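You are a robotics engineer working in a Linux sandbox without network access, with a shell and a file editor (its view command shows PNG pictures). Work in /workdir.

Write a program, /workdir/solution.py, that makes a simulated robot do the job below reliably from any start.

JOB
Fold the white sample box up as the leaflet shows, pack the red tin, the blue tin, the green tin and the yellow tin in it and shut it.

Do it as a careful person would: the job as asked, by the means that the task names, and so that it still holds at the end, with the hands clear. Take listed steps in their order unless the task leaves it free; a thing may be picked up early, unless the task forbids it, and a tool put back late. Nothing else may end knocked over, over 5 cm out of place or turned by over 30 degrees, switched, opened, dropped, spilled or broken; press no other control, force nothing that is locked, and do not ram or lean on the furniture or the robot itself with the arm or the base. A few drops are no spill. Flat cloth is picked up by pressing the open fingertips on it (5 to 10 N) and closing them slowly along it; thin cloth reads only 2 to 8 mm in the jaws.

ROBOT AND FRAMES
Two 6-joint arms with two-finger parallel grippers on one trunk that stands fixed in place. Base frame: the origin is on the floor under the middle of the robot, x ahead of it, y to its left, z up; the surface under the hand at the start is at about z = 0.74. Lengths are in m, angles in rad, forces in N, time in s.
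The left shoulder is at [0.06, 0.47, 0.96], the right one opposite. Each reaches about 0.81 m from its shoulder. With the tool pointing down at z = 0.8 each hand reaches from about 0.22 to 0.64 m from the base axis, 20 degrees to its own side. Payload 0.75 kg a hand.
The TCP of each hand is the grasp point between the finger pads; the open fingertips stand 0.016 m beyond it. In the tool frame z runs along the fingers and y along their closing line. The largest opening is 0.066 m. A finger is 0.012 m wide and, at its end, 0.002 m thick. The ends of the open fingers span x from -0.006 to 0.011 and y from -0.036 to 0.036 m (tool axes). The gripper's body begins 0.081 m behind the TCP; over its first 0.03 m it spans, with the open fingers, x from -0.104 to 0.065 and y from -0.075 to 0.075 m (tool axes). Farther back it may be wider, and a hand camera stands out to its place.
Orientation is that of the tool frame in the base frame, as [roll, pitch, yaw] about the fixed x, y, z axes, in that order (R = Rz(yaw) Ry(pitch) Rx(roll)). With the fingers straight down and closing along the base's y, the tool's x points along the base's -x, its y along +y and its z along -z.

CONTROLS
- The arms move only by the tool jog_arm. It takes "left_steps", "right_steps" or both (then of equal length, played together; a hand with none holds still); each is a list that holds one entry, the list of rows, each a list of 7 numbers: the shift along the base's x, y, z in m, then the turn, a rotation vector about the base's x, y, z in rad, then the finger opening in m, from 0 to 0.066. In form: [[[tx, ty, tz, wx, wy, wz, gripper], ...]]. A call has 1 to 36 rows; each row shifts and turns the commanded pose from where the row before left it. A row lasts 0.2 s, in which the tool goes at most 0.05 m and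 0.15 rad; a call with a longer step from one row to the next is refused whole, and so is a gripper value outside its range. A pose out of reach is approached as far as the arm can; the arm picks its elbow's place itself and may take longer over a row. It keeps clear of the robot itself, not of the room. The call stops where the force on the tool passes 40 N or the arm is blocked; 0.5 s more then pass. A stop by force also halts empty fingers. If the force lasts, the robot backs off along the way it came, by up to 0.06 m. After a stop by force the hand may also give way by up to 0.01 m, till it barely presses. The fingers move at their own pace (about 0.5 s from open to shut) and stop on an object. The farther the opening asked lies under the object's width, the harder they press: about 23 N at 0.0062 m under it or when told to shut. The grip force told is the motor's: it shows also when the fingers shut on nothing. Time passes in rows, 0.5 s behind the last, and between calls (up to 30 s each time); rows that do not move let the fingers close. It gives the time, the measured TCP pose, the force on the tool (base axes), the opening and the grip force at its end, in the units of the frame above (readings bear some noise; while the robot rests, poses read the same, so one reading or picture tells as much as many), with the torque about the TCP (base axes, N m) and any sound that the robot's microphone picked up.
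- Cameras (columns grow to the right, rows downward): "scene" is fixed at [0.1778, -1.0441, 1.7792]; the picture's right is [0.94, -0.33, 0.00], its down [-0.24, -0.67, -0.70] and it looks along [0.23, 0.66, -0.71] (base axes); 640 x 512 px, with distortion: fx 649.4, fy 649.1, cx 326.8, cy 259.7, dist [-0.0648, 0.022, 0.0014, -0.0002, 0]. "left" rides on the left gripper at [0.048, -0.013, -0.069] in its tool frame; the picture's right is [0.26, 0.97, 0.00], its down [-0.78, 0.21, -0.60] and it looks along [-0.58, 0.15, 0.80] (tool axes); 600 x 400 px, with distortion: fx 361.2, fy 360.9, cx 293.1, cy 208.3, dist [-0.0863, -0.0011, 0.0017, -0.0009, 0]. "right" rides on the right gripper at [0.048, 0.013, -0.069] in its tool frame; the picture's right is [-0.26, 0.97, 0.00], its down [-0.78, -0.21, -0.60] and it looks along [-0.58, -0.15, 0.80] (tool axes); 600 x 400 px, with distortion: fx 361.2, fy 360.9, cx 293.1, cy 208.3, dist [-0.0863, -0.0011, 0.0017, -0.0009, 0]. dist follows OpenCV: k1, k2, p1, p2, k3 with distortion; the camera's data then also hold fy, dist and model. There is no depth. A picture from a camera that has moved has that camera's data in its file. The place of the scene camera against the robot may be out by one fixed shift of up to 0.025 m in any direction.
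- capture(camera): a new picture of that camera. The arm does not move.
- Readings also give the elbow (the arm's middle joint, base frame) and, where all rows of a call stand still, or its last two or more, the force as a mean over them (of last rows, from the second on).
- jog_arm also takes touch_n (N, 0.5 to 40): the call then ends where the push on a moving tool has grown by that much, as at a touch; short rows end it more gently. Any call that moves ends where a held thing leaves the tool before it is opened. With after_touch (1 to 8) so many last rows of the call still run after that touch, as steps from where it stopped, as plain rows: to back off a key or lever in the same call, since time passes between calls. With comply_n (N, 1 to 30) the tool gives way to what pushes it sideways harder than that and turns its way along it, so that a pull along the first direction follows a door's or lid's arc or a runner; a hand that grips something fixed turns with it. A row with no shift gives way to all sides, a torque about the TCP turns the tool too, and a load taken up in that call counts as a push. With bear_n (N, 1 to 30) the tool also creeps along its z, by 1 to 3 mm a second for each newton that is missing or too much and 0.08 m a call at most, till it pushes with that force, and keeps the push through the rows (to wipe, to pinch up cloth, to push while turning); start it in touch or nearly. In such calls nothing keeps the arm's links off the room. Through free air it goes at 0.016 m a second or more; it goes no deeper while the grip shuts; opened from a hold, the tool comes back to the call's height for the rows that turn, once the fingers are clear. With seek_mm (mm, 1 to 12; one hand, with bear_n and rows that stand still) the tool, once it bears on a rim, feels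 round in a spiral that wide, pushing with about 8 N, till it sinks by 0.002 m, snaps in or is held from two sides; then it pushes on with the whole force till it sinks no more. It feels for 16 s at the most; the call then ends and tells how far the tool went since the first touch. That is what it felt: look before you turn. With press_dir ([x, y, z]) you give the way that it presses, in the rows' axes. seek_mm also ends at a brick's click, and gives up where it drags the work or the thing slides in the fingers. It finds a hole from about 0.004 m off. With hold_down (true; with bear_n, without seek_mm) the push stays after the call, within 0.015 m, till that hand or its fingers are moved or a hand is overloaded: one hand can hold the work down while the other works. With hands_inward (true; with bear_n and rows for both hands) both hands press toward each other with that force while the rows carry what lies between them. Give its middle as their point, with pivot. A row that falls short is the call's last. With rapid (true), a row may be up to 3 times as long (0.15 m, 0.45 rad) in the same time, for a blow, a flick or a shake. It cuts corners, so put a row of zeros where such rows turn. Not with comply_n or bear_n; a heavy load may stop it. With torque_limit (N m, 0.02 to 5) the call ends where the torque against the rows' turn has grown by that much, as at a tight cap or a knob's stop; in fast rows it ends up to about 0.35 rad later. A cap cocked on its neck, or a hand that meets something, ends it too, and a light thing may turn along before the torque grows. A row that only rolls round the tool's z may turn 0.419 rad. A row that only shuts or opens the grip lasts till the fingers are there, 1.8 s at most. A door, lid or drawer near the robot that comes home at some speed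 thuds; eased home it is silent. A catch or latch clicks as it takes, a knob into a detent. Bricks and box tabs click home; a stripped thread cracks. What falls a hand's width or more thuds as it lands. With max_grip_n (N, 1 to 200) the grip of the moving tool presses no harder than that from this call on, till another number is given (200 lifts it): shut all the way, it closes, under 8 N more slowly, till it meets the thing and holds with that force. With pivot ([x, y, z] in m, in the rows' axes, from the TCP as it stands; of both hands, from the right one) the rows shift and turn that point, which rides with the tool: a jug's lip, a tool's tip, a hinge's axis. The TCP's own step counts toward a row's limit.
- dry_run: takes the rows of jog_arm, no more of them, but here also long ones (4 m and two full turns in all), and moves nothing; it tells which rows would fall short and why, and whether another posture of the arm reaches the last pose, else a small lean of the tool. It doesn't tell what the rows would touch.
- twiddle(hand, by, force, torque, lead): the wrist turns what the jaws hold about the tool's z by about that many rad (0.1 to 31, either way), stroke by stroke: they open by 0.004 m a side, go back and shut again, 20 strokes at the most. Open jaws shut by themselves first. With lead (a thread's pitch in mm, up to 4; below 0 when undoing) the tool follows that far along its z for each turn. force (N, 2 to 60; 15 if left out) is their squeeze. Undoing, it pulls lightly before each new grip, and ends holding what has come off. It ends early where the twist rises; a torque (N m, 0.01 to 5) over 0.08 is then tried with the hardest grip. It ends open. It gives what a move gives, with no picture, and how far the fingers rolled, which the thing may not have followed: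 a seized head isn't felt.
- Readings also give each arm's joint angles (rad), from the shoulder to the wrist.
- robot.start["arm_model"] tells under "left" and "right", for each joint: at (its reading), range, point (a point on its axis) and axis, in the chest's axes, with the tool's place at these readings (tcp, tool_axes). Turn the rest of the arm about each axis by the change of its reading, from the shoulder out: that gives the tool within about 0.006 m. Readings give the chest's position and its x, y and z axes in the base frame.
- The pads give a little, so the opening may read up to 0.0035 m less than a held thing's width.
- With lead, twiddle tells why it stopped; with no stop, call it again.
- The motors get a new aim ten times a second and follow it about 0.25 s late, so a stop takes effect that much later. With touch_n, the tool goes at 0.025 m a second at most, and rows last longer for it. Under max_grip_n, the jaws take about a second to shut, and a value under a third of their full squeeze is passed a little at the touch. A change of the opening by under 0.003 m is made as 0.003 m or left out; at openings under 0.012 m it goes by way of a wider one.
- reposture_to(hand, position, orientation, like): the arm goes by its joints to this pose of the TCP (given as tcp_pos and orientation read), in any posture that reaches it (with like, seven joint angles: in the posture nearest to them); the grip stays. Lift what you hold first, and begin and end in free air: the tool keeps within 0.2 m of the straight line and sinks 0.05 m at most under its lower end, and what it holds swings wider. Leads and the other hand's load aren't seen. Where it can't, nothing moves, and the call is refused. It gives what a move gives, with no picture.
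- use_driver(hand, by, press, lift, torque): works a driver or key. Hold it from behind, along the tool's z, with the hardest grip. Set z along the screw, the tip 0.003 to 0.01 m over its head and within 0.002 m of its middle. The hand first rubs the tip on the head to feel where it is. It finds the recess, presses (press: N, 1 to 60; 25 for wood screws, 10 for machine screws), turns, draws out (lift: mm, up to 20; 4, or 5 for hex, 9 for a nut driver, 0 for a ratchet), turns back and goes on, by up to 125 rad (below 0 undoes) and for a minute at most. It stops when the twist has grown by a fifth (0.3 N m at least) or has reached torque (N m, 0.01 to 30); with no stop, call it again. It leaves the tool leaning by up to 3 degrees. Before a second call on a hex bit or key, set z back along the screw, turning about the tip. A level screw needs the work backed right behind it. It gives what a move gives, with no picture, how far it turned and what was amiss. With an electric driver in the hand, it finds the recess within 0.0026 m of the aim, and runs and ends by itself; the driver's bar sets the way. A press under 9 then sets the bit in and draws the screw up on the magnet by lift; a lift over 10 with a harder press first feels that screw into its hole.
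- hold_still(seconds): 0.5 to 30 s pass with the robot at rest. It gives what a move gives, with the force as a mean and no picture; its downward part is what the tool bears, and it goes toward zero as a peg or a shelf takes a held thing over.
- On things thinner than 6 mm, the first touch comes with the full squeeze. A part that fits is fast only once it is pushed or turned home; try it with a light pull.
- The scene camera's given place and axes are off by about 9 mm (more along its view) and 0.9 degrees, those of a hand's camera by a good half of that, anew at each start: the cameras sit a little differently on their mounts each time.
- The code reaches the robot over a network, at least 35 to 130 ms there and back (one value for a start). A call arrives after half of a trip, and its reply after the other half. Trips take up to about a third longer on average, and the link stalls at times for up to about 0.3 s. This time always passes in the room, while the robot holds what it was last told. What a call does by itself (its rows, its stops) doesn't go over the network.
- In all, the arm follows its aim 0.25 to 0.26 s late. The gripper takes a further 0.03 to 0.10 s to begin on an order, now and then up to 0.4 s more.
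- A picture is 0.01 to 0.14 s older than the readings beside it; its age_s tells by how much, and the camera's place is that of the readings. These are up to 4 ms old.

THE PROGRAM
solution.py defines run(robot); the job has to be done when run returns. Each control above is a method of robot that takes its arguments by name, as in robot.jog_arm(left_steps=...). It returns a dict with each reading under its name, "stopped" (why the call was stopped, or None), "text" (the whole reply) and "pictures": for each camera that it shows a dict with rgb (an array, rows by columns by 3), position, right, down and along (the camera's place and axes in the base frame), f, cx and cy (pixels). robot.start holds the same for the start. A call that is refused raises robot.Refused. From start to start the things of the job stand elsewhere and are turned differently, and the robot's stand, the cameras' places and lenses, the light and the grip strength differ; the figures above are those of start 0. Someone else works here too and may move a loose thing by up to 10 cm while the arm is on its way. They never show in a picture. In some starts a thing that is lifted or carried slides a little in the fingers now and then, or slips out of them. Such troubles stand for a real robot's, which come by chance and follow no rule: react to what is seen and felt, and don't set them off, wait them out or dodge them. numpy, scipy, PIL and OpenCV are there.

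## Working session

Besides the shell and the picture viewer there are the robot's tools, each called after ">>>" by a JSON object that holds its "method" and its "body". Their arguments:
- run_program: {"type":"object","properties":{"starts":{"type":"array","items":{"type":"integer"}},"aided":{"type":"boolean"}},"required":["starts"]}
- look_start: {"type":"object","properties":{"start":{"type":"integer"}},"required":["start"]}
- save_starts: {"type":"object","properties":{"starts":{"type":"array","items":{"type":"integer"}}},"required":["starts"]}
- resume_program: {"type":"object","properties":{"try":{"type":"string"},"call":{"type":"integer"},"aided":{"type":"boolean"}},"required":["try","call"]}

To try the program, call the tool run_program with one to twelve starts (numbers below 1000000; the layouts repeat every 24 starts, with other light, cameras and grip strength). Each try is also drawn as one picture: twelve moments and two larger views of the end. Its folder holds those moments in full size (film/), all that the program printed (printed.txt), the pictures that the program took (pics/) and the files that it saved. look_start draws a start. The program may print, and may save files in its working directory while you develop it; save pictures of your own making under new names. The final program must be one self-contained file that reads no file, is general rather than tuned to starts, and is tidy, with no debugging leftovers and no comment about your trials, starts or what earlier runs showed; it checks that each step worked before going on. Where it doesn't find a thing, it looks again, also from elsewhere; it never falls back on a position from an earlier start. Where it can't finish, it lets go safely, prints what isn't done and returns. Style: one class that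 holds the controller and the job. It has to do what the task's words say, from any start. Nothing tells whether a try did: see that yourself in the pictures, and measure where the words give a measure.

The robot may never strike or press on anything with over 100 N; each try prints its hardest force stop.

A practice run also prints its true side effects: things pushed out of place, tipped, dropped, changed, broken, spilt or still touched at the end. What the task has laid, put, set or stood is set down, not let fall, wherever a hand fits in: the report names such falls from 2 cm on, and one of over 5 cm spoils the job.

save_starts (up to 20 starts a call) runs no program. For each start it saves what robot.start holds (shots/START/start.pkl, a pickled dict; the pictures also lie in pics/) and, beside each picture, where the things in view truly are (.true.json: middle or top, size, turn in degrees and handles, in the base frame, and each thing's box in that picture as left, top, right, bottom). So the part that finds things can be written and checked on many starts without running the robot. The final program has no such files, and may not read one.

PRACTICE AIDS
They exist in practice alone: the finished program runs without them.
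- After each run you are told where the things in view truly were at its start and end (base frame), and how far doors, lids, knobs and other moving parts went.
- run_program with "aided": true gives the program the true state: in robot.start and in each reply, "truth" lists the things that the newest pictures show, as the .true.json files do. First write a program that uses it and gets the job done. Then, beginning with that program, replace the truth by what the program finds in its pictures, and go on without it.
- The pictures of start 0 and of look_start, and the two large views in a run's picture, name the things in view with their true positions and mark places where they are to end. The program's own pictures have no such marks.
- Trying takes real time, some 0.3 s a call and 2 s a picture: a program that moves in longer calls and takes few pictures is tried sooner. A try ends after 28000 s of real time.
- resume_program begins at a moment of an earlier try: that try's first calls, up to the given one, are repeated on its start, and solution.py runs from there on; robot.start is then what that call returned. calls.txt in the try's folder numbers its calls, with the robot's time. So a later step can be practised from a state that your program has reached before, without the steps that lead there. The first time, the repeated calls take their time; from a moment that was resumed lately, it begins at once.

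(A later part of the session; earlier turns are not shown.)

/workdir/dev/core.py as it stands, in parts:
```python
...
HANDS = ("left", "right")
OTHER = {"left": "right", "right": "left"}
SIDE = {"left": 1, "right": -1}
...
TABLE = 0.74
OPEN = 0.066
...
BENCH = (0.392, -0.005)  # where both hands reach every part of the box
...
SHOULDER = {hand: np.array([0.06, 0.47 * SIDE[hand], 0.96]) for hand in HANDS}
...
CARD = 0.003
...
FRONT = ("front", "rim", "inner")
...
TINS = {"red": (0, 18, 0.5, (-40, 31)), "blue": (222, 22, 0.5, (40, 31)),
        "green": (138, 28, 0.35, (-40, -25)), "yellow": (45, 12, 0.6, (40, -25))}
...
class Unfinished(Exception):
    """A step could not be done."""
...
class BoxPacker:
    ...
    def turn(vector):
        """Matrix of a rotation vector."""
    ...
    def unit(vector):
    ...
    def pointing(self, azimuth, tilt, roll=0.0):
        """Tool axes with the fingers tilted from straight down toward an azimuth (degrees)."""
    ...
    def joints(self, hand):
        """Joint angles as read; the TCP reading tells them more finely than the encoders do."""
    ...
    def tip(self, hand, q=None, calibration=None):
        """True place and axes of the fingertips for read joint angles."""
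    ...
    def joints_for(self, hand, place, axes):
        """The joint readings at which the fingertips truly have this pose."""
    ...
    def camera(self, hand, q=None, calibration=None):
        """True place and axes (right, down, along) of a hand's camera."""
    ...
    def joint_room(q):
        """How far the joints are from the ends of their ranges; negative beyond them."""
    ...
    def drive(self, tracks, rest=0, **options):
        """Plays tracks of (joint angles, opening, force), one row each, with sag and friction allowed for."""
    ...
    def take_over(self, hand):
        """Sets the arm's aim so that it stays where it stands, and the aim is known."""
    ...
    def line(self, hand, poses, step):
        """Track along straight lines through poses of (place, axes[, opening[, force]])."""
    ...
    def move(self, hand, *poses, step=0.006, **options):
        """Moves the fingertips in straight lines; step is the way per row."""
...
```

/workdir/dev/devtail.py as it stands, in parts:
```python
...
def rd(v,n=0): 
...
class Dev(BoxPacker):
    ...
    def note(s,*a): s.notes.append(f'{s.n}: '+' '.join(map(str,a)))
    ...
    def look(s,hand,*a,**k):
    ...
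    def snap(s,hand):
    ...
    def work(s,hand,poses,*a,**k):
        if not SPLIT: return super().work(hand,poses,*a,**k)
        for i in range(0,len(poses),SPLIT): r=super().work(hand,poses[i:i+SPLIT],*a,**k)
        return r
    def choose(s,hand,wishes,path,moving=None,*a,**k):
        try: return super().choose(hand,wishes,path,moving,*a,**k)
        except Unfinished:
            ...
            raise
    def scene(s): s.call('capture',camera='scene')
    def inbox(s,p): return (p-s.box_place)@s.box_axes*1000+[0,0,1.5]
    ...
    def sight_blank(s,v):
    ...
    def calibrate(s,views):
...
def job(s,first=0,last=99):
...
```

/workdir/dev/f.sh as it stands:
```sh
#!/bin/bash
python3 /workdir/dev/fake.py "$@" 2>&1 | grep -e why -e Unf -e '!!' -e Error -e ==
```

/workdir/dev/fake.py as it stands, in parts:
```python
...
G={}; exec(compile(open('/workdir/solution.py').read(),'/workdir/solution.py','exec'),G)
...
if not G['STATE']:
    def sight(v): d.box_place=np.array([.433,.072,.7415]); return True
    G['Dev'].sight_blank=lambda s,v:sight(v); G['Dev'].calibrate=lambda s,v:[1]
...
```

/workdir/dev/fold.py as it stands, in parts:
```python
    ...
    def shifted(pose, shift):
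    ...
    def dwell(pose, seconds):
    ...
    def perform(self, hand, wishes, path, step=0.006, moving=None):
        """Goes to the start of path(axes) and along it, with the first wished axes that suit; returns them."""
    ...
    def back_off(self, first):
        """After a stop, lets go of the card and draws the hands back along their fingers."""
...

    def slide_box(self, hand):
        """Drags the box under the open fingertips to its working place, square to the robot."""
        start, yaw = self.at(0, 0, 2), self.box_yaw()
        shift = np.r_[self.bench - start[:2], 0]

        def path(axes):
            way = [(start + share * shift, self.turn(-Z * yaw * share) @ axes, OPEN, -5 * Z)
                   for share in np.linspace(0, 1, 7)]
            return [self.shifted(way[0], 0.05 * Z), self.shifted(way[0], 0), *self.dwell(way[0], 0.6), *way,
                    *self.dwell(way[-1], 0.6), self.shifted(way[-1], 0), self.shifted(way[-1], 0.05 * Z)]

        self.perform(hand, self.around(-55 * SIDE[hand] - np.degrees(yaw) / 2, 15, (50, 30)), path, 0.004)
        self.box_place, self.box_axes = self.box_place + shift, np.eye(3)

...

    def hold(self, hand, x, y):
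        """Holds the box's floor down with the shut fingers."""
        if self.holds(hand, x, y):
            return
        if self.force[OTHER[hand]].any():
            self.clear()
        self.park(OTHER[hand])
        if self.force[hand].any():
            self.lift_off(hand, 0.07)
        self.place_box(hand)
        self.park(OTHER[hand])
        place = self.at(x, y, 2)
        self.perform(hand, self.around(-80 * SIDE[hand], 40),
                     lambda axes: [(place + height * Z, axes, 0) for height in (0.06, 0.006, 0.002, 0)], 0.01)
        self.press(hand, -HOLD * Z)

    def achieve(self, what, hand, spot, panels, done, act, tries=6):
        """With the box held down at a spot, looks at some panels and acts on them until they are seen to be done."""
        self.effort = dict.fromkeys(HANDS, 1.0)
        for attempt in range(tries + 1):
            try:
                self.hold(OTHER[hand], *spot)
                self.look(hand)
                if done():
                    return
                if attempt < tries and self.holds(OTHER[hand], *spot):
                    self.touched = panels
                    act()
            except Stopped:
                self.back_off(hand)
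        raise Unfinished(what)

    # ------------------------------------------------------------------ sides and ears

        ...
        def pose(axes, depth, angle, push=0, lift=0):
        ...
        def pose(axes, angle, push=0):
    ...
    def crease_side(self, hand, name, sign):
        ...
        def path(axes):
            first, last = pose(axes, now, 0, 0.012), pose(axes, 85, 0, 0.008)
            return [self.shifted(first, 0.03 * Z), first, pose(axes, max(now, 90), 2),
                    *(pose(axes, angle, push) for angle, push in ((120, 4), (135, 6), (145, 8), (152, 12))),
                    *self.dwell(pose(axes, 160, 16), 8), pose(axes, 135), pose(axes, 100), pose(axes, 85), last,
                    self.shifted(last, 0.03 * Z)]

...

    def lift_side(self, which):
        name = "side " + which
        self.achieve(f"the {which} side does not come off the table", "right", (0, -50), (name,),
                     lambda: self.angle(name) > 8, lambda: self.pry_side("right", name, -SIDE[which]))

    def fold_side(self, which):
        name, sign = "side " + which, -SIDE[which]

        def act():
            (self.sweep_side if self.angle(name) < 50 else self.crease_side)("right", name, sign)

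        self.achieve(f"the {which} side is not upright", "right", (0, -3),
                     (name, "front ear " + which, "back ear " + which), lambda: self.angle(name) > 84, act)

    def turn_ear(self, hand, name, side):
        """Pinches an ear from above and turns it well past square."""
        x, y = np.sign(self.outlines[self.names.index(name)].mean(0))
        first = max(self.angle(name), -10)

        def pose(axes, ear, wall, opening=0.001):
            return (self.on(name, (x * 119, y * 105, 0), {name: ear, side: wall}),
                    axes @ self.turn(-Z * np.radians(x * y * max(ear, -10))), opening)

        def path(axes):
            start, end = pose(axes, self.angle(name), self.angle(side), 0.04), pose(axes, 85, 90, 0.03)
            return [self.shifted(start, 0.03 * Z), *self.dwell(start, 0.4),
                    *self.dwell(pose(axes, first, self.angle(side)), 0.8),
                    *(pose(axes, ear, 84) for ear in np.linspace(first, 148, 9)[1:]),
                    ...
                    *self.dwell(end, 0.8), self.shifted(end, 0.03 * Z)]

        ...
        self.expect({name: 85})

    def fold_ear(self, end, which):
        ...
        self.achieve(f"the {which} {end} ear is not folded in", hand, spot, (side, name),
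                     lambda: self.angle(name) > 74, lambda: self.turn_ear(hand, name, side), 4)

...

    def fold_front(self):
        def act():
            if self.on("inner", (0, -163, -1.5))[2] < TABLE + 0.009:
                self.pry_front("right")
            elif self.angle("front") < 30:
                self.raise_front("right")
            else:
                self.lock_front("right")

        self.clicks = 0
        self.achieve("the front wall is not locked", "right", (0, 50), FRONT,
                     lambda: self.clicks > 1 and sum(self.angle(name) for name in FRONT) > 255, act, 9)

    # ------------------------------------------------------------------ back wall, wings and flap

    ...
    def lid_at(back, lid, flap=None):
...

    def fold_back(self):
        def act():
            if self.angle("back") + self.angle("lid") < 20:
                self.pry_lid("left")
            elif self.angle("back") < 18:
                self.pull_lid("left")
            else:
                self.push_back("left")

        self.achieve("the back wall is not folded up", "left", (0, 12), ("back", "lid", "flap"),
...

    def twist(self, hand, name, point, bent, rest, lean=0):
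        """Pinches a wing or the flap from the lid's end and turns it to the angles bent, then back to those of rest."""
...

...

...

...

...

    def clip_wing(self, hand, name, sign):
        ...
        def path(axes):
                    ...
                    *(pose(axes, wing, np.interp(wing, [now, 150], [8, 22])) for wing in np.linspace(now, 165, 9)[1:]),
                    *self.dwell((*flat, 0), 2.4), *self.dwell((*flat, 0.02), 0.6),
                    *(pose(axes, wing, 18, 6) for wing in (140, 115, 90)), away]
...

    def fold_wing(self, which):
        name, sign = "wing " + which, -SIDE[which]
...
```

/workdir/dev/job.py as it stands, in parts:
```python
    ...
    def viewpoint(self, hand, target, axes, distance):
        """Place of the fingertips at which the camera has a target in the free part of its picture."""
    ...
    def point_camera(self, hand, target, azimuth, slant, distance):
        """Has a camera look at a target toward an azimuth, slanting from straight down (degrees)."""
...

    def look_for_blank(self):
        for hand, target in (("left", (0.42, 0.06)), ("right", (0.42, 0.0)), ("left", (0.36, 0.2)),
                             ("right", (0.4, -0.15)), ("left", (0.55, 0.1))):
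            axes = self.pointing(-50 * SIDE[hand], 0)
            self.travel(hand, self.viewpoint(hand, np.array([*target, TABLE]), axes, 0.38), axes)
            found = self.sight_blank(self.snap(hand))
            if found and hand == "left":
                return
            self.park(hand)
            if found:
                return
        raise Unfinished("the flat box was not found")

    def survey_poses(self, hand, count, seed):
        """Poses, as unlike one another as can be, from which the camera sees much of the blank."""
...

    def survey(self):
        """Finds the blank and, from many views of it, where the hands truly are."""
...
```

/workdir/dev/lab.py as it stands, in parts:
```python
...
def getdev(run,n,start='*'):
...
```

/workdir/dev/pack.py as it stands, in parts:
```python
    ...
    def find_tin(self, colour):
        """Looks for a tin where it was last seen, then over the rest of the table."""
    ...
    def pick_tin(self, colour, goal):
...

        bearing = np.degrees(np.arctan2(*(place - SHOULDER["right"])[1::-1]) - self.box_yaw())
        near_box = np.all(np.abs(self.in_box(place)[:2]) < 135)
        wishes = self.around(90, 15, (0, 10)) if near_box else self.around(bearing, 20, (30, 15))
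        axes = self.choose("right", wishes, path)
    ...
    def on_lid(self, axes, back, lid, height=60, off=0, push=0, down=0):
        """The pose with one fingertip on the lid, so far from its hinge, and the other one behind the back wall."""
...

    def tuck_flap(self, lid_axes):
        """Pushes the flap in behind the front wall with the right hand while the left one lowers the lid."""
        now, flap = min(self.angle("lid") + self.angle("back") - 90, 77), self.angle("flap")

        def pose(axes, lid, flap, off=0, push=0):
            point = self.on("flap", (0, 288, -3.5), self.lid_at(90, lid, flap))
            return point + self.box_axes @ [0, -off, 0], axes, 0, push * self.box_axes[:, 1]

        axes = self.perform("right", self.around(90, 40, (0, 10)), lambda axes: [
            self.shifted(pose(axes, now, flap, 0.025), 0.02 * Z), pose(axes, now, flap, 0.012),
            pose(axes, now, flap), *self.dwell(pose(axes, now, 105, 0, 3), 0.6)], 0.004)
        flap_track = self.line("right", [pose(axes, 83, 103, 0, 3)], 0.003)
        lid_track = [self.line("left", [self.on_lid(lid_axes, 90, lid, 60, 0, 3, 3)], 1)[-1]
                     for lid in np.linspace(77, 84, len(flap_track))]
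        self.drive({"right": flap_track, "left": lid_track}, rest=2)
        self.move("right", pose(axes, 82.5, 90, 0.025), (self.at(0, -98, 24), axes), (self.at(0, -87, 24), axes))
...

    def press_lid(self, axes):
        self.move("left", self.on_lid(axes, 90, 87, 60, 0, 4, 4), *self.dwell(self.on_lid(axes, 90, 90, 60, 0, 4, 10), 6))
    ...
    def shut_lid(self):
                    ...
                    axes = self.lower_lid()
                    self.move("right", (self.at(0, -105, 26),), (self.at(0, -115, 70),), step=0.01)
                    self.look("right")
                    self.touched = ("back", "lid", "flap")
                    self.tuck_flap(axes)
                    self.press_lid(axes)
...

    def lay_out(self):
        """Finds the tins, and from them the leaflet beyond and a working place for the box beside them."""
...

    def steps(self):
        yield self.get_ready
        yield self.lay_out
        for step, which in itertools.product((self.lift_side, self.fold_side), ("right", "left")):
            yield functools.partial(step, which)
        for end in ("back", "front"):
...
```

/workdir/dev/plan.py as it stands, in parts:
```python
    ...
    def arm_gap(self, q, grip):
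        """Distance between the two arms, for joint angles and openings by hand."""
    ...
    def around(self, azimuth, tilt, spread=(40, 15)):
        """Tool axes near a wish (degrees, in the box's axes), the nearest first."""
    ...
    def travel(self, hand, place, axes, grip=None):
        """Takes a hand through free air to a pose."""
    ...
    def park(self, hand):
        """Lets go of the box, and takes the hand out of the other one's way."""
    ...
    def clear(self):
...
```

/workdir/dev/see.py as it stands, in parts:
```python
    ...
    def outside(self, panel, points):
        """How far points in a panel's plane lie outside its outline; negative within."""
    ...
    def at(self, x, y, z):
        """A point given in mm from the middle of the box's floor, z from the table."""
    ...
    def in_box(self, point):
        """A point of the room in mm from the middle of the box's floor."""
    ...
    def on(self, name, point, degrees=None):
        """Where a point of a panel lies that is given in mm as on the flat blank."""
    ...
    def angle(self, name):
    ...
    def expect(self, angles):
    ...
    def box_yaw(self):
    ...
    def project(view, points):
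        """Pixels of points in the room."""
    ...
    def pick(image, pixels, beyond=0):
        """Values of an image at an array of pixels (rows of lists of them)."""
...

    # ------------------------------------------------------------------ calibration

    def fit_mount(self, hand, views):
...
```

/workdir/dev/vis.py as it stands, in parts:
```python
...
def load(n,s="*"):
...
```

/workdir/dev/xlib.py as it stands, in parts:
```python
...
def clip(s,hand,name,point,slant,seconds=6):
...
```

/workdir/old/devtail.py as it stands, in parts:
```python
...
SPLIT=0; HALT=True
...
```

```bash
cd /workdir && grep -n "def clip" -A26 old/xlib.py | cut -c1-260; grep clip runs/043*/notes.txt | sed -E 's/ t0//; s/ [a-zA-Z]+\?=-?[0-9]+//g; s/ (sL|sR|feL|feR|beL|beR|front|rim|inner)=-?[0-9]+//g' | cut -c1-170; cat old/x10.py | cut -c1-260; sed -E 's/ t0//; s/ [a-zA-Z]+\?=-?[0-9]+//g; s/ (sL|sR|feL|feR|beL|beR|front|rim|inner)=-?[0-9]+//g' runs/045*/notes.txt | grep -v travel | cut -c1-170
```

```text
115:def clip_flap(s,hand):
116-    def pose(A,f,d,off=0,c={}):
117-        c=c|{'flap':f}; return span(s,s.on('lid',(0,271-d,-1.5-off),c),s.on('flap',(0,293,-1.5-off),c),A,-1)
118-    f=s.angle('flap'); up={'lid':80-s.angle('back')}
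119-    def path(A): return [pose(A,f,8,20),pose(A,f,8,0),pose(A,f,8,0,up),*(pose(A,a,np.interp(a,[f,150],[8,22]),0,up) for a in np.linspace(f,165,9)[1:])]
120-    A=s.choose(hand,s.around(0,0,0,(0,0,0)),path,OPEN); P=path(A)
121-    s.travel(hand,*P[0]); s.work(hand,P[1:],0.006); s.call('hold_still',seconds=3); s.snap(hand); s.scene()
122-    p,B,_=P[-1]; s.move(hand,(p,B,0.05),(p,B,0.05),(p-0.04*B[:,2],B),step=0.01); s.set_angle('flap',93)
123-def pack_tin(s,hand,p,x,y):
124-    az=np.degrees(np.arctan2(*(p-SHOULDER[hand])[1::-1])); p=np.r_[p[:2],0.7505]; q=s.at(x,y,7.5)
125-    def put(A): return s.turn(Z*(s.box_yaw()+np.pi/2-np.arctan2(A[1,2],A[0,2])))@A
126-    A=s.choose(hand,[s.pointing(az,t) for t in(10,15,20,25,30)],lambda A:[(p,A),(p+0.06*Z,A),(q,put(A)),(q+0.06*Z,put(A))],OPEN)
127-    s.come_down(hand,(p,A,OPEN),0.04); s.move(hand,(p,A,0.04),rest=3)
128-    s.move(hand,(p+0.012*Z,A),(p+[0,0.03,0.02],A),(s.at(x,-120,54),put(A)),(s.at(x,-40,54),put(A)),(q+0.028*Z,put(A)),(q+0.004*Z,put(A)),(q,put(A)),step=0.012); s.move(hand,(q,put(A),0.056),rest=2); s.lift_off(hand,0.06)
129-def brace(s,hand):
130-    p=s.at(0,-87,24); A=s.choose(hand,s.around(90,35,0,(0,10,0)),lambda A:[(p,A)],0)
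131-    s.come_down(hand,(p-0.015*s.box_axes[:,1],A,0),0.04); s.move(hand,(p,A))
132-def shut_lid(s,hand):
133-    def pose(A,b,l,d=55,off=0,push=0,down=0):
134-        tilt=min(180-b-l+14,np.interp(b+l,[80,125],[50,62])); B=s.turn(s.box_axes[:,0]*np.radians(-tilt))@A
135-        return *s.finger_at(s.on('lid',(0,120.5+d,-1.5-off),lidc(b,l)),B,s.box_axes[:,1]),-push*s.box_axes[:,1]-down*Z
136-    b,l=s.angle('back'),s.angle('lid')
137-    def path(A): return [pose(A,b,l,130,35),pose(A,b,85-b,120),pose(A,b,100-b),pose(A,b,120-b),pose(A,60,68,55,0,3),pose(A,75,62,56,0,4,1),pose(A,88,60,58,0,5,2),*(pose(A,90,a,60,0,5,f) for a,f in((68,2),(75,2),(80,2),(83,2),(86,2),(88,3),(90,4),(90,8)))]
138-    A=s.choose(hand,s.around(0,0,0,(0,10,0)),lambda A:path(A)[:1],OPEN)
139-    A=max((A,A*[-1,-1,1]),key=lambda A:min(s.joint_room(s.joints_for(hand,*p[:2])) for p in path(A))); P=path(A)
140-    s.travel(hand,*P[0][:3]); s.work(hand,P[1:],0.006); s.call('hold_still',seconds=4); s.scene(); s.snap(hand); s.snap(OTHER[hand])
141-    s.work(hand,[(*P[-1][:3],0*Z)]); s.move(hand,(P[-1][0]+[0,0.01,0.01],P[-1][1])); s.lift_off(hand)
142:def clip(s,hand,name,point,slant,seconds=6):
143-    k=s.names.index(name); hinge,axis=s.creases[k]; hinge=hinge*1000; out=np.cross(Z,axis)
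144-    spot=hinge+axis*(axis@(np.array(point)-hinge))
145-    def pose(A,f,d,off=0,c={},g=None):
146-        c=c|{name:f}
147-        near,far=s.on('lid',spot-d*out-Z*(1.5+off),c),s.on(name,spot+20*out-Z*(1.5+off),c)
148-        h=paxes(s,'lid',c)@axis; across=s.unit(far-near); n=np.cross(h,across)
149-        along=n*np.cos(np.radians(slant))-np.sign(h[2])*h*np.sin(np.radians(slant))
150-        B=s.tool_axes(along,across*A[1,1]); corner=0.0047*B[:,0]*np.sign(B[:,0]@n)*(slant>0)
151-        return (near+far)/2-corner,B,min(np.linalg.norm(far-near),OPEN) if g is None else g
152-    f=s.angle(name); up={'lid':82-s.angle('back')}
153-    def path(A):
154-        p,B,g=pose(A,f,8,12)
155-        return [(p-0.03*B[:,2],B,g),(p,B,g),pose(A,f,8,0),pose(A,f,8,0,up),*(pose(A,a,np.interp(a,[f,150],[8,22]),0,up) for a in np.linspace(f,165,9)[1:]),pose(A,175,22,0,up,0)]
156-    A=max((np.eye(3),-np.eye(3)),key=lambda A:min(s.joint_room(s.joints_for(hand,*p[:2])) for p in path(A))); P=path(A)
157-    s.travel(hand,*P[0]); s.work(hand,P[1:],0.006); s.call('hold_still',seconds=seconds)
158-    p,B,_=P[-1]; s.move(hand,(p,B,0.02),(p,B,0.02),*(pose(A,a,18,6,up) for a in(140,115,90)),P[0],step=0.01); s.set_angle(name,93)
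318: box [406, 6, 741] y-1 back=48 wL=172 flap=-1 lid=36 <clip
321: l[-104, 178, 157] e[-2, 0, -2] g42 F12 box [407, 6, 741] y-1 back=46 wL=102 flap=-1 <clip
331: box [403, 8, 741] y0 back=48 flap=-1 lid=33 wR=172 <clip
334: l[102, 154, 169] e[0, 1, -1] g42 F24 box [403, 8, 741] y0 back=46 flap=-1 wR=98 <clip
351: box [404, 9, 741] y0 back=13 flap=172 lid=73 wR=98 <clip
354: l[-1, 230, 159] e[-1, 0, 2] g39 F12 box [404, 8, 741] y0 back=32 flap=100 lid=34 wR=98 <clip
def exp(s):
    global SPLIT
    s.use_truth(); SPLIT=1; hand='left'
    def pose(A,b,l,d=55,off=0,push=0,down=0):
        tilt=min(180-b-l+14,np.interp(b+l,[80,125],[50,62])); B=s.turn(s.box_axes[:,0]*np.radians(-tilt))@A
        return *s.finger_at(s.on('lid',(0,120.5+d,-1.5-off),lidc(b,l)),B,s.box_axes[:,1]),-push*s.box_axes[:,1]-down*Z
    b,l=s.angle('back'),s.angle('lid')
    def path(A): return [pose(A,b,l,130,35),pose(A,b,85-b,120),pose(A,b,100-b),pose(A,b,120-b),pose(A,60,68,55,0,2),pose(A,75,62,56,0,2,0),pose(A,88,60,58,0,2,0),pose(A,90,68,60,0,2,0),pose(A,90,74,60,0,2,0),pose(A,90,78,60,0,1,0)]
    A=s.choose(hand,s.around(0,0,0,(0,10,0)),lambda A:path(A)[:1],OPEN)
    A=max((A,A*[-1,-1,1]),key=lambda A:min(s.joint_room(s.joints_for(hand,*p[:2])) for p in path(A))); P=path(A)
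    s.travel(hand,*P[0][:3]); s.work(hand,P[1:],0.006); s.use_truth()
    B=s.tip('right',s.goal['right'])[1]
    s.move('right',(s.at(0,-96,26),B),(s.at(0,-96,52),B)); s.snap('right'); s.use_truth()
    for y,z,f in((-85,52,0),(-76,51,2),(-69,50,3)): s.move('right',(s.at(0,y,z),B,0,f*Y))
    s.snap('right'); s.mark('tucked')
    s.work(hand,[pose(A,90,a,60,0,2,f) for a,f in((80,3),(83,5))]); s.snap('right')
    s.move('right',(s.at(0,-76,50),B,0,0*Y),(s.at(0,-96,50),B),(s.at(0,-96,26),B),(s.at(0,-87,24),B))
    s.work(hand,[pose(A,90,a,60,0,4,f) for a,f in((85,4),(87,4),(89,5),(90,8),(90,12))]); s.call('hold_still',seconds=4); s.mark('shut')
    p=pose(A,90,90,60); s.work(hand,[p]); s.move(hand,(p[0]+[0,0.004,0.012],p[1])); s.lift_off(hand)
    s.clear(); s.look('right'); s.scene(); s.call('hold_still',seconds=20); s.tell()
358: l[0, 146, 119] e[0, 0, 1] g66 F12 r[1, -87, 25] e[1, 1, 1] g0 F9 box [403, 11, 741] y0 back=47 wL=102 flap=68 lid=38 wR=98 <work
359: l[-1, 124, 53] e[-1, -1, 2] g66 F12 r[1, -87, 25] e[1, 1, 1] g0 F9 box [403, 12, 741] y0 back=55 wL=102 lid=41 wR=98 <work
360: l[0, 104, 45] e[0, 0, 2] g66 F12 r[1, -86, 25] e[1, 2, 1] g0 F8 box [403, 12, 741] y0 back=66 wL=102 lid=45 wR=98 <work
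361: l[-2, 83, 52] e[-2, -1, 2] g66 F12 r[1, -87, 25] e[1, 1, 1] g0 F7 box [402, 13, 746] y1 t3 back=78 wL=102 lid=48 wR=98 <work
362: l[0, 69, 53] e[0, 0, 2] g66 F9 r[1, -87, 25] e[1, 1, 1] g0 F7 box [403, 13, 745] y0 t2 back=85 wL=102 flap=68 lid=51 wR=98 <work
363: l[1, 61, 47] e[1, 3, -2] g66 F11 r[2, -87, 24] e[2, 1, 0] g0 F7 box [405, 11, 744] y0 t2 back=91 wL=102 flap=68 lid=58 wR=98 <work
364: l[2, 57, 44] e[2, 3, -1] g66 F16 r[2, -88, 24] e[2, 0, 0] g0 F7 box [406, 10, 744] y0 t2 back=91 wL=102 flap=68 lid=70 wR=98 <work
365: l[2, 55, 44] e[2, 2, 2] g66 F17 r[2, -88, 24] e[2, 0, 0] g0 F6 box [406, 11, 745] y0 t3 back=91 wL=102 flap=68 lid=75 wR=98 <work
366: l[2, 54, 42] e[2, 1, 2] g66 F17 r[2, -88, 24] e[2, 0, 0] g0 F6 box [406, 11, 744] y1 t2 back=91 wL=102 flap=68 lid=78 wR=98 <work
367: r[-1, -96, 50] e[-1, 0, -2] g0 F16 box [405, 8, 741] y1 back=90 wL=102 flap=68 lid=75 wR=98 <exp
369: r[1, -89, 50] e[1, -4, -2] g0 F17 box [405, 8, 741] y1 back=90 wL=102 flap=72 lid=74 wR=98 <exp
370: r[3, -77, 52] e[3, -1, 1] g0 F17 box [405, 8, 741] y1 back=90 wL=102 flap=96 lid=74 wR=98 <exp
371: r[1, -69, 51] e[1, 0, 1] g0 F15 box [405, 8, 741] y1 back=90 wL=102 flap=113 lid=74 wR=98 <exp
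373: l[0, 53, 41] e[0, 0, 2] g66 F21 r[1, -69, 49] e[1, 0, -1] g0 F10 box [406, 8, 741] y1 back=90 wL=102 flap=118 lid=77 wR=98 <work
374: l[1, 53, 42] e[1, 0, 4] g66 F22 r[2, -70, 47] e[2, -1, -3] g0 F8 box [406, 8, 741] y1 back=91 wL=102 flap=118 lid=78 wR=98 <work
376: r[1, -88, 25] e[1, -1, 1] g0 F16 box [405, 9, 741] y1 back=90 wL=102 flap=93 lid=85 wR=98 <exp
377: l[-1, 53, 35] e[-2, 0, -1] g66 F18 r[2, -88, 24] e[2, -1, 0] g0 F12 box [404, 9, 741] y1 back=91 wL=102 flap=94 lid=86 wR=98 <work
378: l[-1, 52, 34] e[-1, -1, -2] g66 F19 r[2, -88, 24] e[2, -1, 0] g0 F12 box [405, 9, 741] y1 back=91 wL=102 flap=92 lid=87 wR=98 <work
379: l[-2, 53, 32] e[-2, -1, -2] g66 F17 r[2, -87, 24] e[2, 0, 0] g0 F12 box [404, 10, 741] y1 back=91 wL=102 flap=90 lid=90 wR=98 <work
380: l[-2, 53, 31] e[-2, -1, -3] g66 F18 r[2, -87, 24] e[2, 0, 0] g0 F11 box [404, 10, 741] y1 back=91 wL=102 flap=89 lid=92 wR=98 <work
381: l[-2, 53, 31] e[-2, -1, -3] g66 F20 r[2, -87, 24] e[2, 0, 0] g0 F10 box [404, 10, 741] y1 back=91 wL=102 flap=89 lid=92 wR=98 <work
382: box [404, 10, 741] y1 back=91 wL=102 flap=89 lid=92 wR=98 <exp
383: l[-2, 53, 31] e[-2, 0, -3] g66 F3 r[2, -86, 24] e[2, 1, 0] g0 F9 box [404, 10, 741] y1 back=91 wL=102 flap=89 lid=92 wR=98 <work
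384: l[1, 58, 45] e[0, 0, -1] g66 F18 box [404, 11, 741] y1 back=87 wL=102 flap=86 lid=93 wR=98 <exp
385: l[1, 58, 96] e[1, 1, 0] g66 F7 box [404, 11, 741] y1 back=87 flap=86 lid=93 wR=98 <lift_off
391: box [404, 12, 742] y1 back=87 wL=102 flap=86 lid=93 wR=98 <exp
```

```bash
cd /workdir && python3 - <<'E'
p='dev/fold.py'; s=open(p).read()
def cut(s,a,b,new):
    i=s.index(a); j=s.index(b,i) if b else len(s)
    return s[:i]+new+s[j:]
s=cut(s,"    def slide_box(self, hand):","    def hold(self, hand, x, y):",'''    def dragging(self, places, axes):
        """Poses that come down on the card with the shut fingers, drag it through some places and rise again."""
        pulls = 2.5 * self.unit(np.gradient(places, axis=0))
        first, last = (places[0], axes, 0, -7 * Z), (places[-1], axes, 0, -7 * Z)
        return [self.shifted(first, 0.06 * Z), self.shifted(first, 0.006 * Z), self.shifted(first, 0),
                *self.dwell(first, 0.6), *((place, axes, 0, pull - 7 * Z) for place, pull in zip(places, pulls)),
                *self.dwell(last, 0.6), self.shifted(last, 0), self.shifted(last, 0.06 * Z)]

    def reaching(self, hand, place, tilt):
        """Tool axes that lean away from a hand's shoulder toward a place, the best first."""
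        x, y, _ = place - SHOULDER[hand]
        return self.around(np.degrees(np.arctan2(y, x) - self.box_yaw()), tilt, (30, 20))

    def free_blank(self, views):
        """If a cloth lies on the blank's edge, pins the cloth down and draws the blank out of it."""
        cloth, apart = self.find_cloth(views)
        caught, bare = cloth[apart < 0.004], cloth[apart > 0.022]
        if len(caught) < 2 or not len(bare):
            return
        pin = bare[np.argsort(np.linalg.norm(bare - caught.mean(0), axis=1))[:15]].mean(0) + 0.004 * Z
        self.perform("left", self.reaching("left", pin, 40),
                     lambda axes: [(pin + 0.08 * Z, axes, 0), (pin, axes, 0), (pin, axes, 0, -4 * Z)])
        spots = np.array([self.at(x, y, 2) for x in range(-60, 61, 20) for y in range(-60, 241, 20)])
        start = spots[np.linalg.norm(spots - caught.mean(0) + 0.17 * X, axis=1).argmin()]
        self.perform("right", self.reaching("right", start, 35),
                     functools.partial(self.dragging, np.linspace(start, start - 0.08 * X, 20)), 0.01)
        self.box_place = self.box_place - 0.08 * X
        self.clear()

    def askew(self):
        """The box's turn from square, for as long as two hands fit on it to set it right."""
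        return self.box_yaw() if self.angle("front") < 20 else 0.0

    def slide_box(self):
        """Drags the box under the fingertips to its working place, square to the robot."""
        middle, yaw = self.at(0, 0, 2), self.askew()
        shift = np.r_[self.bench - middle[:2], 0]
        shares = np.linspace(0, 1, int((1.5 * np.linalg.norm(shift) + 0.15 * abs(yaw)) / 0.005) + 4)
        tracks = {}
        for hand, y in (("right", -30), ("left", 150)) if yaw else (("right", 12),):
            places = [middle + shift * [share, min(1.5 * share, 1), 0]
                      + self.turn(-Z * yaw * share) @ (self.at(0, y, 2) - middle) for share in shares]
            path = functools.partial(self.dragging, np.array(places))
            poses = path(self.choose(hand, self.around(-75 * SIDE[hand] - np.degrees(yaw) / 2, 30, (40, 20)), path))
            self.travel(hand, *poses[0][:3])
            tracks[hand] = self.line(hand, poses[1:], 0.01)
        self.drive(tracks)
        self.box_place, self.box_axes = self.box_place + shift, self.turn(-Z * yaw) @ self.box_axes

    def place_box(self, hand):
        """Looks at the box, and slides it to its working place if it is not there."""
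        for allowed in (0.009, 0.009, 0.012, 0.015, 0.02):
            self.park(OTHER[hand])
            self.look(hand)
            if np.abs(self.box_place[:2] - self.bench).max() < allowed and abs(self.askew()) < 7 * allowed:
                return
            self.park("left")
            self.slide_box()
        raise Unfinished("the box could not be slid to where both hands reach it")

    def holds(self, hand, x, y):
        miss = np.abs(self.tip(hand)[0] - self.at(x, y, 3))
        return self.force[hand].any() and np.all(miss < [0.015, 0.015, 0.008]) and abs(self.askew()) < 0.15

''')
s=cut(s,"    def achieve(","    # ------------------------------------------------------------------ sides",'''    def achieve(self, what, hand, spot, panels, plan, *arguments, tries=6):
        """With the box held down at a spot, looks at it and does to some panels what plan() names, till that is None.

        A move that has to be repeated is made with more force, and one that was stopped with less.
        """
        self.effort, last = dict.fromkeys(HANDS, 1.0), None
        for attempt in range(tries + 1):
            try:
                self.hold(OTHER[hand], *spot)
                self.look(hand)
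                action = plan()
                if action is None:
                    return
                if attempt < tries and self.holds(OTHER[hand], *spot):
                    self.effort[hand] *= 1.12 if action == last else 1
                    self.touched, last = panels, action
                    action(hand, *arguments)
            except Stopped:
                last = None
                self.back_off(hand)
        raise Unfinished(what)

''')
s=s.replace("((120, 4), (135, 6), (145, 8), (152, 12))","((120, 4), (135, 5), (142, 6), (147, 7), (152, 9))").replace("self.dwell(pose(axes, 160, 16), 8)","self.dwell(pose(axes, 160, 12), 6)")
s=cut(s,"    def lift_side(","    def turn_ear(",'''    def lift_side(self, which):
        name = "side " + which
        self.achieve(f"the {which} side does not come off the table", "right", (0, -50), (name,),
                     lambda: self.pry_side if self.angle(name) < 8 else None, name, -SIDE[which])

    def fold_side(self, which):
        name = "side " + which

        def plan():
            return self.sweep_side if self.angle(name) < 50 else self.crease_side if self.angle(name) < 84 else None

        self.achieve(f"the {which} side is not upright", "right", (0, -3),
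                     (name, "front ear " + which, "back ear " + which), plan, name, -SIDE[which])

''')
s=s.replace("""lambda: self.angle(name) > 74, lambda: self.turn_ear(hand, name, side), 4)""","""lambda: self.turn_ear if self.angle(name) < 74 else None, name, side, tries=4)""")
s=cut(s,"    def fold_front(self):","    # ------------------------------------------------------------------ back wall",'''    def fold_front(self):
        def plan():
            if self.clicks > 1 and sum(self.angle(name) for name in FRONT) > 255:
                return None
            if self.angle("front") > 30:
                return self.lock_front
            return self.pry_front if self.on("inner", (0, -163, -1.5))[2] < TABLE + 0.009 else self.raise_front

        self.clicks = 0
        self.achieve("the front wall is not locked", "right", (0, 50), FRONT, plan, tries=9)

''')
s=cut(s,"    def fold_back(self):","    def twist(",'''    def fold_back(self):
        def plan():
            if self.angle("back") + self.angle("lid") < 20:
                return self.pry_lid
            return self.pull_lid if self.angle("back") < 18 else self.push_back if self.angle("back") < 38 else None

        self.achieve("the back wall is not folded up", "left", (0, 12), ("back", "lid", "flap"), plan, tries=8)

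''')
s=s.replace("*self.dwell((*flat, 0), 2.4)","*self.dwell((*flat, 0), 4)")
s=cut(s,"    def fold_wing(",None,'''    def twist_wing(self, hand, name, sign):
        self.twist(hand, name, (sign * 108, 244, 0), {name: 130}, {name: 74}, -20 * sign)

    def fold_wing(self, which):
        name = "wing " + which

        def plan():
            return self.twist_wing if self.angle(name) < 55 else self.clip_wing if self.angle(name) < 88 else None

        self.achieve(f"the lid's {which} wing is not folded", "left", (0, 12), ("back", "lid", name), plan,
                     name, -SIDE[which])

    def twist_flap(self, hand):
        self.twist(hand, "flap", (0, 284, 0), self.lid_at(20, 2, 126), self.lid_at(34, 24, 68))

    def fold_flap(self):
        self.achieve("the lid's flap is not folded", "left", (0, 12), ("back", "lid", "flap"),
                     lambda: self.twist_flap if self.angle("flap") < 45 else None)
''')
open(p,'w').write(s)

p='dev/see.py'; s=open(p).read()
s=s.replace('''    # ------------------------------------------------------------------ calibration
''','''    def find_cloth(self, views):
        """Places beyond the blank that all views show blue, and how far each lies from the blank."""
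        xs, ys = np.meshgrid(np.arange(0.45, 0.8, 0.004), np.arange(-0.15, 0.25, 0.004))
        places = np.stack([xs, ys, np.full_like(xs, TABLE + CARD)], -1)
        blue, seen = np.zeros((2, *xs.shape))
        for view in views:
            rgb = cv2.GaussianBlur(view["rgb"].astype(np.float32), (0, 0), 1.5)
            rgb /= np.median(rgb[view["white"] > 0.95], axis=0)
            pixels = self.project(dict(view, pose=self.camera(view["hand"], view["q"])), places)
            colours = self.pick(rgb, pixels)
            lit = colours.max(2) > 0.3
            blue += lit & (colours[..., 2] > 1.4 * colours[..., 0])
            seen += lit
        places = places[(blue > 1) & (blue > 0.75 * seen)]
        flat = self.in_box(places) / 1000
        return places, np.min([self.outside(panel, flat) for panel in range(len(self.names))], axis=0)

    # ------------------------------------------------------------------ calibration
''')
open(p,'w').write(s)

p='dev/job.py'; s=open(p).read()
s=cut(s,"    def look_for_blank(self):","    def survey_poses(",'''    def look_for_blank(self):
        """Returns a view from high up in which the flat blank was found."""
        for hand, target in (("left", (0.46, 0.06)), ("right", (0.42, 0.0)), ("left", (0.36, 0.2)),
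                             ("right", (0.4, -0.15)), ("left", (0.55, 0.1))):
            self.park(OTHER[hand])
            axes = self.pointing(-50 * SIDE[hand], 0)
            self.travel(hand, self.viewpoint(hand, np.array([*target, TABLE]), axes, 0.38), axes, OPEN)
            view = self.snap(hand)
            if self.sight_blank(view):
                return view
        raise Unfinished("the flat box was not found")

''')
s=cut(s,"    def survey(self):",None,'''    def survey(self, count):
        """Finds the blank and, from so many views of it by each camera, where the hands truly are."""
        for attempt in range(3):
            views = [self.look_for_blank()]
            for hand in HANDS:
                self.park(OTHER[hand])
                for place, axes, _ in self.survey_poses(hand, count + attempt, attempt):
                    self.travel(hand, place, axes)
                    view, box = self.snap(hand), (self.box_place, self.box_axes)
                    if self.sight_blank(view):
                        views.append(view)
                    self.box_place, self.box_axes = box
            while min(sum(view["hand"] == hand for view in views) for hand in HANDS) > count / 2:
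                shares = self.calibrate(views)
                if min(shares) > 0.8:
                    return
                del views[int(np.argmin(shares))]
        raise Unfinished("the arms could not be calibrated on the flat box")

    def get_ready(self):
        for hand in HANDS:
            self.take_over(hand)
        self.clear()
        self.survey(6)

    def lay_out(self):
        """Finds the tins, and from them the leaflet beyond and a working place for the box beside them."""
        for colour in TINS:
            if colour not in self.tins:
                self.find_tin(colour)
        x, y = np.transpose(list(self.tins.values()))
        self.leaflet_foot = max(x.max(), np.median(x) + 0.117) + 0.075
        self.bench = np.array([BENCH[0], np.clip(y[np.argsort(np.abs(x - BENCH[0]))[:2]].max() + 0.24, BENCH[1], 0.03)])

    def bring_blank(self):
        """Brings the blank to its working place, where it lies flat on the bare table, and calibrates on it anew."""
        self.park("right")
        views = []
        for y, azimuth in ((150, -10), (50, -35), (-40, -50)):
            self.point_camera("left", self.at(130, y, 0), azimuth, 25, 0.3)
            views.append(self.snap("left"))
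        self.free_blank(views)
        self.place_box("left")
        self.survey(9)
''')
open(p,'w').write(s)

p='dev/pack.py'; s=open(p).read()
s=cut(s,"    def lay_out(self):","    def steps(self):","")
s=s.replace("        yield self.lay_out\n","        yield self.lay_out\n        yield self.bring_blank\n")
s=s.replace("""        bearing = np.degrees(np.arctan2(*(place - SHOULDER["right"])[1::-1]) - self.box_yaw())
""","").replace("self.around(bearing, 20, (30, 15))",'self.reaching("right", place, 20)')
s=cut(s,"    def tuck_flap(","    def press_lid(",'''    def tuck_flap(self, lid_axes):
        """Shoves the flap's edge in over the front wall with the right hand, and lets the pressed lid slip it inside."""
        axes, inward = self.tip("right", self.goal["right"])[1], self.box_axes[:, 1]

        def poses(*stages):
            return [(self.at(0, y, z), axes, 0, push * inward) for y, z, push in stages]

        self.move("right", *poses((-100, 26, 0), (-100, 51, 0), (-85, 51, 0), (-76, 51, 2), (-69, 50, 3)),
                  step=0.004, rest=2)
        self.move("left", self.on_lid(lid_axes, 90, 80, 60, 0, 2, 3), self.on_lid(lid_axes, 90, 83, 60, 0, 2, 5), rest=3)
        self.move("right", *poses((-72, 49, 0), (-76, 49, 0), (-84, 50, 0)), step=0.002)
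        self.move("right", *poses((-98, 50, 0), (-98, 26, 0), (-87, 24, 0)))
        self.expect(self.lid_at(90, 85, 93))

''')
s=s.replace('''                    self.move("right", (self.at(0, -105, 26),), (self.at(0, -115, 70),), step=0.01)
                    self.look("right")
                    self.touched = ("back", "lid", "flap")
''','')
open(p,'w').write(s)

p='dev/devtail.py'; s=open(p).read()
s=s.replace("""        if not SPLIT: return super().work(hand,poses,*a,**k)
""","""        if not SPLIT:
            for i in range(10,len(poses)-1):
                if poses[i] is poses[i-10] and poses[i+1] is not poses[i]: super().work(hand,poses[:i-3],*a,**k); return super().work(hand,poses[i:],*a,**k)
            return super().work(hand,poses,*a,**k)
""")
s=s.replace("    def scene(s):","""    def find_cloth(s,views):
        c,a=super().find_cloth(views); s.note('cloth',len(c),(a<0.004).sum(),rd(a.min()*1000) if len(a) else '',rd(c[a.argmin()]*1000) if len(a) else ''); return c,a
    def sight_tins(s,v):
        r=super().sight_tins(v); s.note('tins',[(c,rd((s.tins[c]-s.tr[c+' tin']['centre'][:2])*1000)) for c in r if c+' tin' in s.tr]); return r
    def scene(s):""")
open(p,'w').write(s)
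p='dev/fake.py'; s=open(p).read()
s=s.replace("    def sight(v): d.box_place=np.array([.433,.072,.7415]); return True","""    import json,glob
    K=(sys.argv[1:] or ['7'])[0]
    B=[t for fn in glob.glob(f'/workdir/shots/{K}/pics/*.true.json') for t in (lambda j:j if isinstance(j,list) else j.get('things',j))(json.load(open(fn))) if t['name']=='white sample box'][0]
    def sight(v):
        if d.box_place[0]==0: d.box_place=np.r_[B['centre'][:2],.7415]; d.box_axes=d.turn([0,0,np.radians(B['yaw'])])
        return True
    def cloth(s,views):
        y={'2':60,'5':-80,'11':70,'15':40,'16':180,'20':100,'22':60}.get(K)
        if y is None: return np.zeros((0,3)),np.zeros(0)
        return np.array([s.at(x,y,3) for x in(125,130,160)]),np.array([-.005,0,.03])
    G['Dev'].find_cloth=cloth""")
open(p,'w').write(s)
E
python3 dev/build.py xa; dev/f.sh 2 & dev/f.sh 16 -.213 .296; wait;  dev/f.sh 5 & dev/f.sh 22 -.29 .296; wait
```

```text
  why (joints, room, card, arm): [132, -14, -8, 166, 31, 172, 2, 36, 293] at [0, 1, 1, 1, 1, 1, 1, 1, 0]
  why (joints, room, card, arm): [132, -14, -6, 166, 31, -8, 5, 4, 299] at [0, 1, 1, 0, 1, 0, 1, 1, 0]
==  0@0 1@31 2@34 41 96
    raise Unfinished(f"the {hand} hand has no room for its work")
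Unfinished: the left hand has no room for its work
  why (joints, room, card, arm): [119, 18, 36, 133, 11, 28, 63, 65, -21] at [39, 15, 39, 15, 39, 1, 15, 15, 15]
  why (joints, room, card, arm): [119, 17, 34, 132, 10, 116, 63, 65, -21] at [39, 15, 39, 15, 39, 15, 15, 15, 15]
==  0@0 1@31 2@33 3@99 4@113 5@122 6@146 7@163 8@179 9@187 10@203 11@211 12@243 13@276 14@290 15@303 305 942
    raise Unfinished(f"the {hand} hand has no room for its work")
Unfinished: the left hand has no room for its work
  why (joints, room, card, arm): [132, -14, -4, 166, 31, 172, 9, 36, 299] at [0, 1, 1, 1, 1, 1, 1, 1, 0]
  why (joints, room, card, arm): [132, -7, 11, 166, 23, -8, 5, 4, 306] at [0, 1, 1, 1, 1, 0, 1, 1, 0]
==  0@0 1@34 2@36 43 98
    raise Unfinished(f"the {hand} hand has no room for its work")
Unfinished: the left hand has no room for its work
  why (joints, room, card, arm): [119, 18, 36, 133, 11, 28, 63, 65, -21] at [39, 15, 39, 15, 39, 1, 15, 15, 15]
  why (joints, room, card, arm): [119, 17, 34, 132, 10, 116, 63, 65, -21] at [39, 15, 39, 15, 39, 15, 15, 15, 15]
==  0@0 1@32 2@34 3@99 4@112 5@119 6@139 7@152 8@168 9@176 10@192 11@200 12@232 13@261 14@275 15@288 290 867
    raise Unfinished(f"the {hand} hand has no room for its work")
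Unfinished: the left hand has no room for its work
```

```bash
cd /workdir && python3 - <<'E'
p='dev/fold.py'; s=open(p).read()
def cut(s,a,b,new):
    i=s.index(a); j=s.index(b,i) if b else len(s)
    return s[:i]+new+s[j:]
s=cut(s,"    def free_blank(self, views):","    def askew(self):","")
s=s.replace('''    def achieve(self, what''','''    def free_blank(self):
        """Draws a cloth that lies on the blank's far edge, or under it, back to its own side of the table."""
        for _ in range(4):
            self.park("right")
            views = []
            for y, azimuth in ((150, -10), (50, -35), (-40, -50)):
                self.point_camera("left", self.at(130, y, 0), azimuth, 25, 0.3)
                views.append(self.snap("left"))
            cloth, apart = self.find_cloth(views)
            caught, bare = cloth[apart < 0.012], cloth[apart > 0.012]
            if len(caught) < 3 or not len(bare):
                return
            start = bare[np.argsort(np.linalg.norm(bare - cloth[apart.argmin()], axis=1))[:12]].mean(0)
            hand = "left" if start[1] > -0.02 else "right"
            with contextlib.suppress(Stopped):
                self.hold(OTHER[hand], -20, np.clip(self.in_box(start)[1], -50, 50))
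                self.perform(hand, self.reaching(hand, start, 30),
                             functools.partial(self.dragging, np.linspace(start, start + 0.06 * X, 15)), 0.01)
            self.clear()

    def achieve(self, what''')
s=s.replace('self.twist(hand, "flap", (0, 284, 0)','self.twist(hand, "flap", (58, 284, 0)')
open(p,'w').write(s)
p='dev/job.py'; s=open(p).read()
s=cut(s,'''        self.park("right")
        views = []''',None,'''        self.place_box("left")
        self.free_blank()
        self.survey(9)
''')
open(p,'w').write(s)
p='dev/fake.py'; s=open(p).read()
s=s.replace("        if y is None: return","        s.cl=getattr(s,'cl',0)+1\n        if y is None or s.cl>1: return")
open(p,'w').write(s)
E
python3 dev/build.py xa; dev/f.sh 2 & dev/f.sh 16 -.213 .296; wait;  dev/f.sh 5 & dev/f.sh 22 -.29 .296; wait
```

```text
  why (joints, room, card, arm): [123, 10, 6, 128, 0, 25, 58, 52, -9] at [39, 15, 39, 15, 39, 1, 15, 15, 15]
  why (joints, room, card, arm): [124, 5, -5, 127, -4, 124, 56, 52, -2] at [39, 39, 39, 15, 39, 15, 15, 15, 15]
==  0@0 1@31 2@33 3@91 4@105 5@114 6@138 7@155 8@171 9@179 10@195 11@203 12@235 13@268 14@282 15@295 297 908
    raise Unfinished(f"the {hand} hand has no room for its work")
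Unfinished: the left hand has no room for its work
  why (joints, room, card, arm): [124, 11, 12, 128, 2, 24, 58, 52, -9] at [39, 15, 39, 15, 39, 1, 15, 15, 15]
  why (joints, room, card, arm): [124, 8, 1, 127, -2, 124, 56, 52, -2] at [39, 39, 39, 15, 39, 15, 15, 15, 15]
==  0@0 1@31 2@34 3@91 4@105 5@112 6@136 7@149 8@165 9@173 10@189 11@197 12@229 13@258 14@272 15@285 287 872
    raise Unfinished(f"the {hand} hand has no room for its work")
Unfinished: the left hand has no room for its work
  why (joints, room, card, arm): [123, 10, 6, 128, 0, 25, 58, 52, -9] at [39, 15, 39, 15, 39, 1, 15, 15, 15]
  why (joints, room, card, arm): [124, 5, -5, 127, -4, 124, 56, 52, -2] at [39, 39, 39, 15, 39, 15, 15, 15, 15]
==  0@0 1@32 2@34 3@91 4@104 5@111 6@131 7@144 8@160 9@168 10@184 11@192 12@224 13@253 14@267 15@280 282 840
    raise Unfinished(f"the {hand} hand has no room for its work")
Unfinished: the left hand has no room for its work
  why (joints, room, card, arm): [124, 11, 12, 128, 2, 24, 58, 52, -9] at [39, 15, 39, 15, 39, 1, 15, 15, 15]
  why (joints, room, card, arm): [124, 8, 1, 127, -2, 124, 56, 52, -2] at [39, 39, 39, 15, 39, 15, 15, 15, 15]
==  0@0 1@34 2@36 3@93 4@107 5@114 6@138 7@151 8@167 9@175 10@191 11@199 12@231 13@260 14@274 15@287 289 868
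    raise Unfinished(f"the {hand} hand has no room for its work")
Unfinished: the left hand has no room for its work
```

```bash
cd /workdir && python3 - <<'E'
import sys; sys.path.insert(0,'dev')
from lab import *
s=getdev(47,382,7); s.effort={}
class Got(Exception): pass
def perform(hand,wishes,path,step,moving):
    for A in (wishes[0],wishes[0]*[-1,-1,1]):
        T=[]
        for p in path(A):
            q=s.joints_for(hand,*p[:2]); T.append([np.degrees(s.joint_room(q)),1000*s.arm_gap({hand:q,'right':s.joints('right')},{hand:p[2],'right':0})])
        print(rd(np.min(T,0)),end=' ')
    print()
s.perform=perform; f=s.fold.copy()
for x in (-58,0,30):
    for b in ((25,15,105),(25,0,118),(18,0,122),(15,-3,125)):
        s.fold=f.copy(); print(x,b,end=' '); s.twist('left','flap',(x,284,0),s.lid_at(*b),s.lid_at(32,20,64))
E
```

```text
-58 (25, 15, 105) [15, 13] [15, 8] 
-58 (25, 0, 118) [24, 10] [23, 2] 
-58 (18, 0, 122) [26, 10] [26, 3] 
-58 (15, -3, 125) [26, 11] [26, 5] 
0 (25, 15, 105) [12, 7] [11, 7] 
0 (25, 0, 118) [20, 1] [20, 1] 
0 (18, 0, 122) [22, 1] [22, 1] 
0 (15, -3, 125) [23, 5] [22, 5] 
30 (25, 15, 105) [10, 9] [9, 10] 
30 (25, 0, 118) [18, 2] [17, 3] 
30 (18, 0, 122) [19, 3] [18, 4] 
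30 (15, -3, 125) [20, 6] [19, 7] 
```

```bash
cd /workdir && sed -i 's/self.twist(hand, "flap", (58, 284, 0), self.lid_at(20, 2, 126), self.lid_at(34, 24, 68))/self.twist(hand, "flap", (-58, 284, 0), self.lid_at(17, 0, 123), self.lid_at(32, 22, 66))/' dev/fold.py && python3 dev/build.py xa; dev/f.sh 2 & dev/f.sh 16 -.213 .296; wait;  dev/f.sh 13 -.213 .429 & dev/f.sh 0 -.29 .296; wait
```

```text
==  0@0 1@31 2@34 3@91 4@105 5@112 6@136 7@149 8@165 9@173 10@189 11@197 12@229 13@258 14@272 15@285 16@293 17@296 18@314 19@331 20@349 21@367 22@387 388 1149
==  0@0 1@31 2@33 3@91 4@105 5@114 6@138 7@155 8@171 9@179 10@195 11@203 12@235 13@268 14@282 15@295 16@303 17@306 18@324 19@341 20@359 21@377 22@397 398 1181
==  0@0 1@34 2@37 3@94 4@107 5@114 6@134 7@147 8@163 9@171 10@187 11@195 12@227 13@256 14@270 15@283 16@291 17@294 18@312 19@329 20@347 21@364 22@384 385 1124
==  0@0 1@33 2@35 3@93 4@107 5@116 6@140 7@157 8@173 9@181 10@197 11@205 12@237 13@270 14@284 15@297 16@305 17@308 18@326 19@343 20@361 21@380 22@400 401 1197
```

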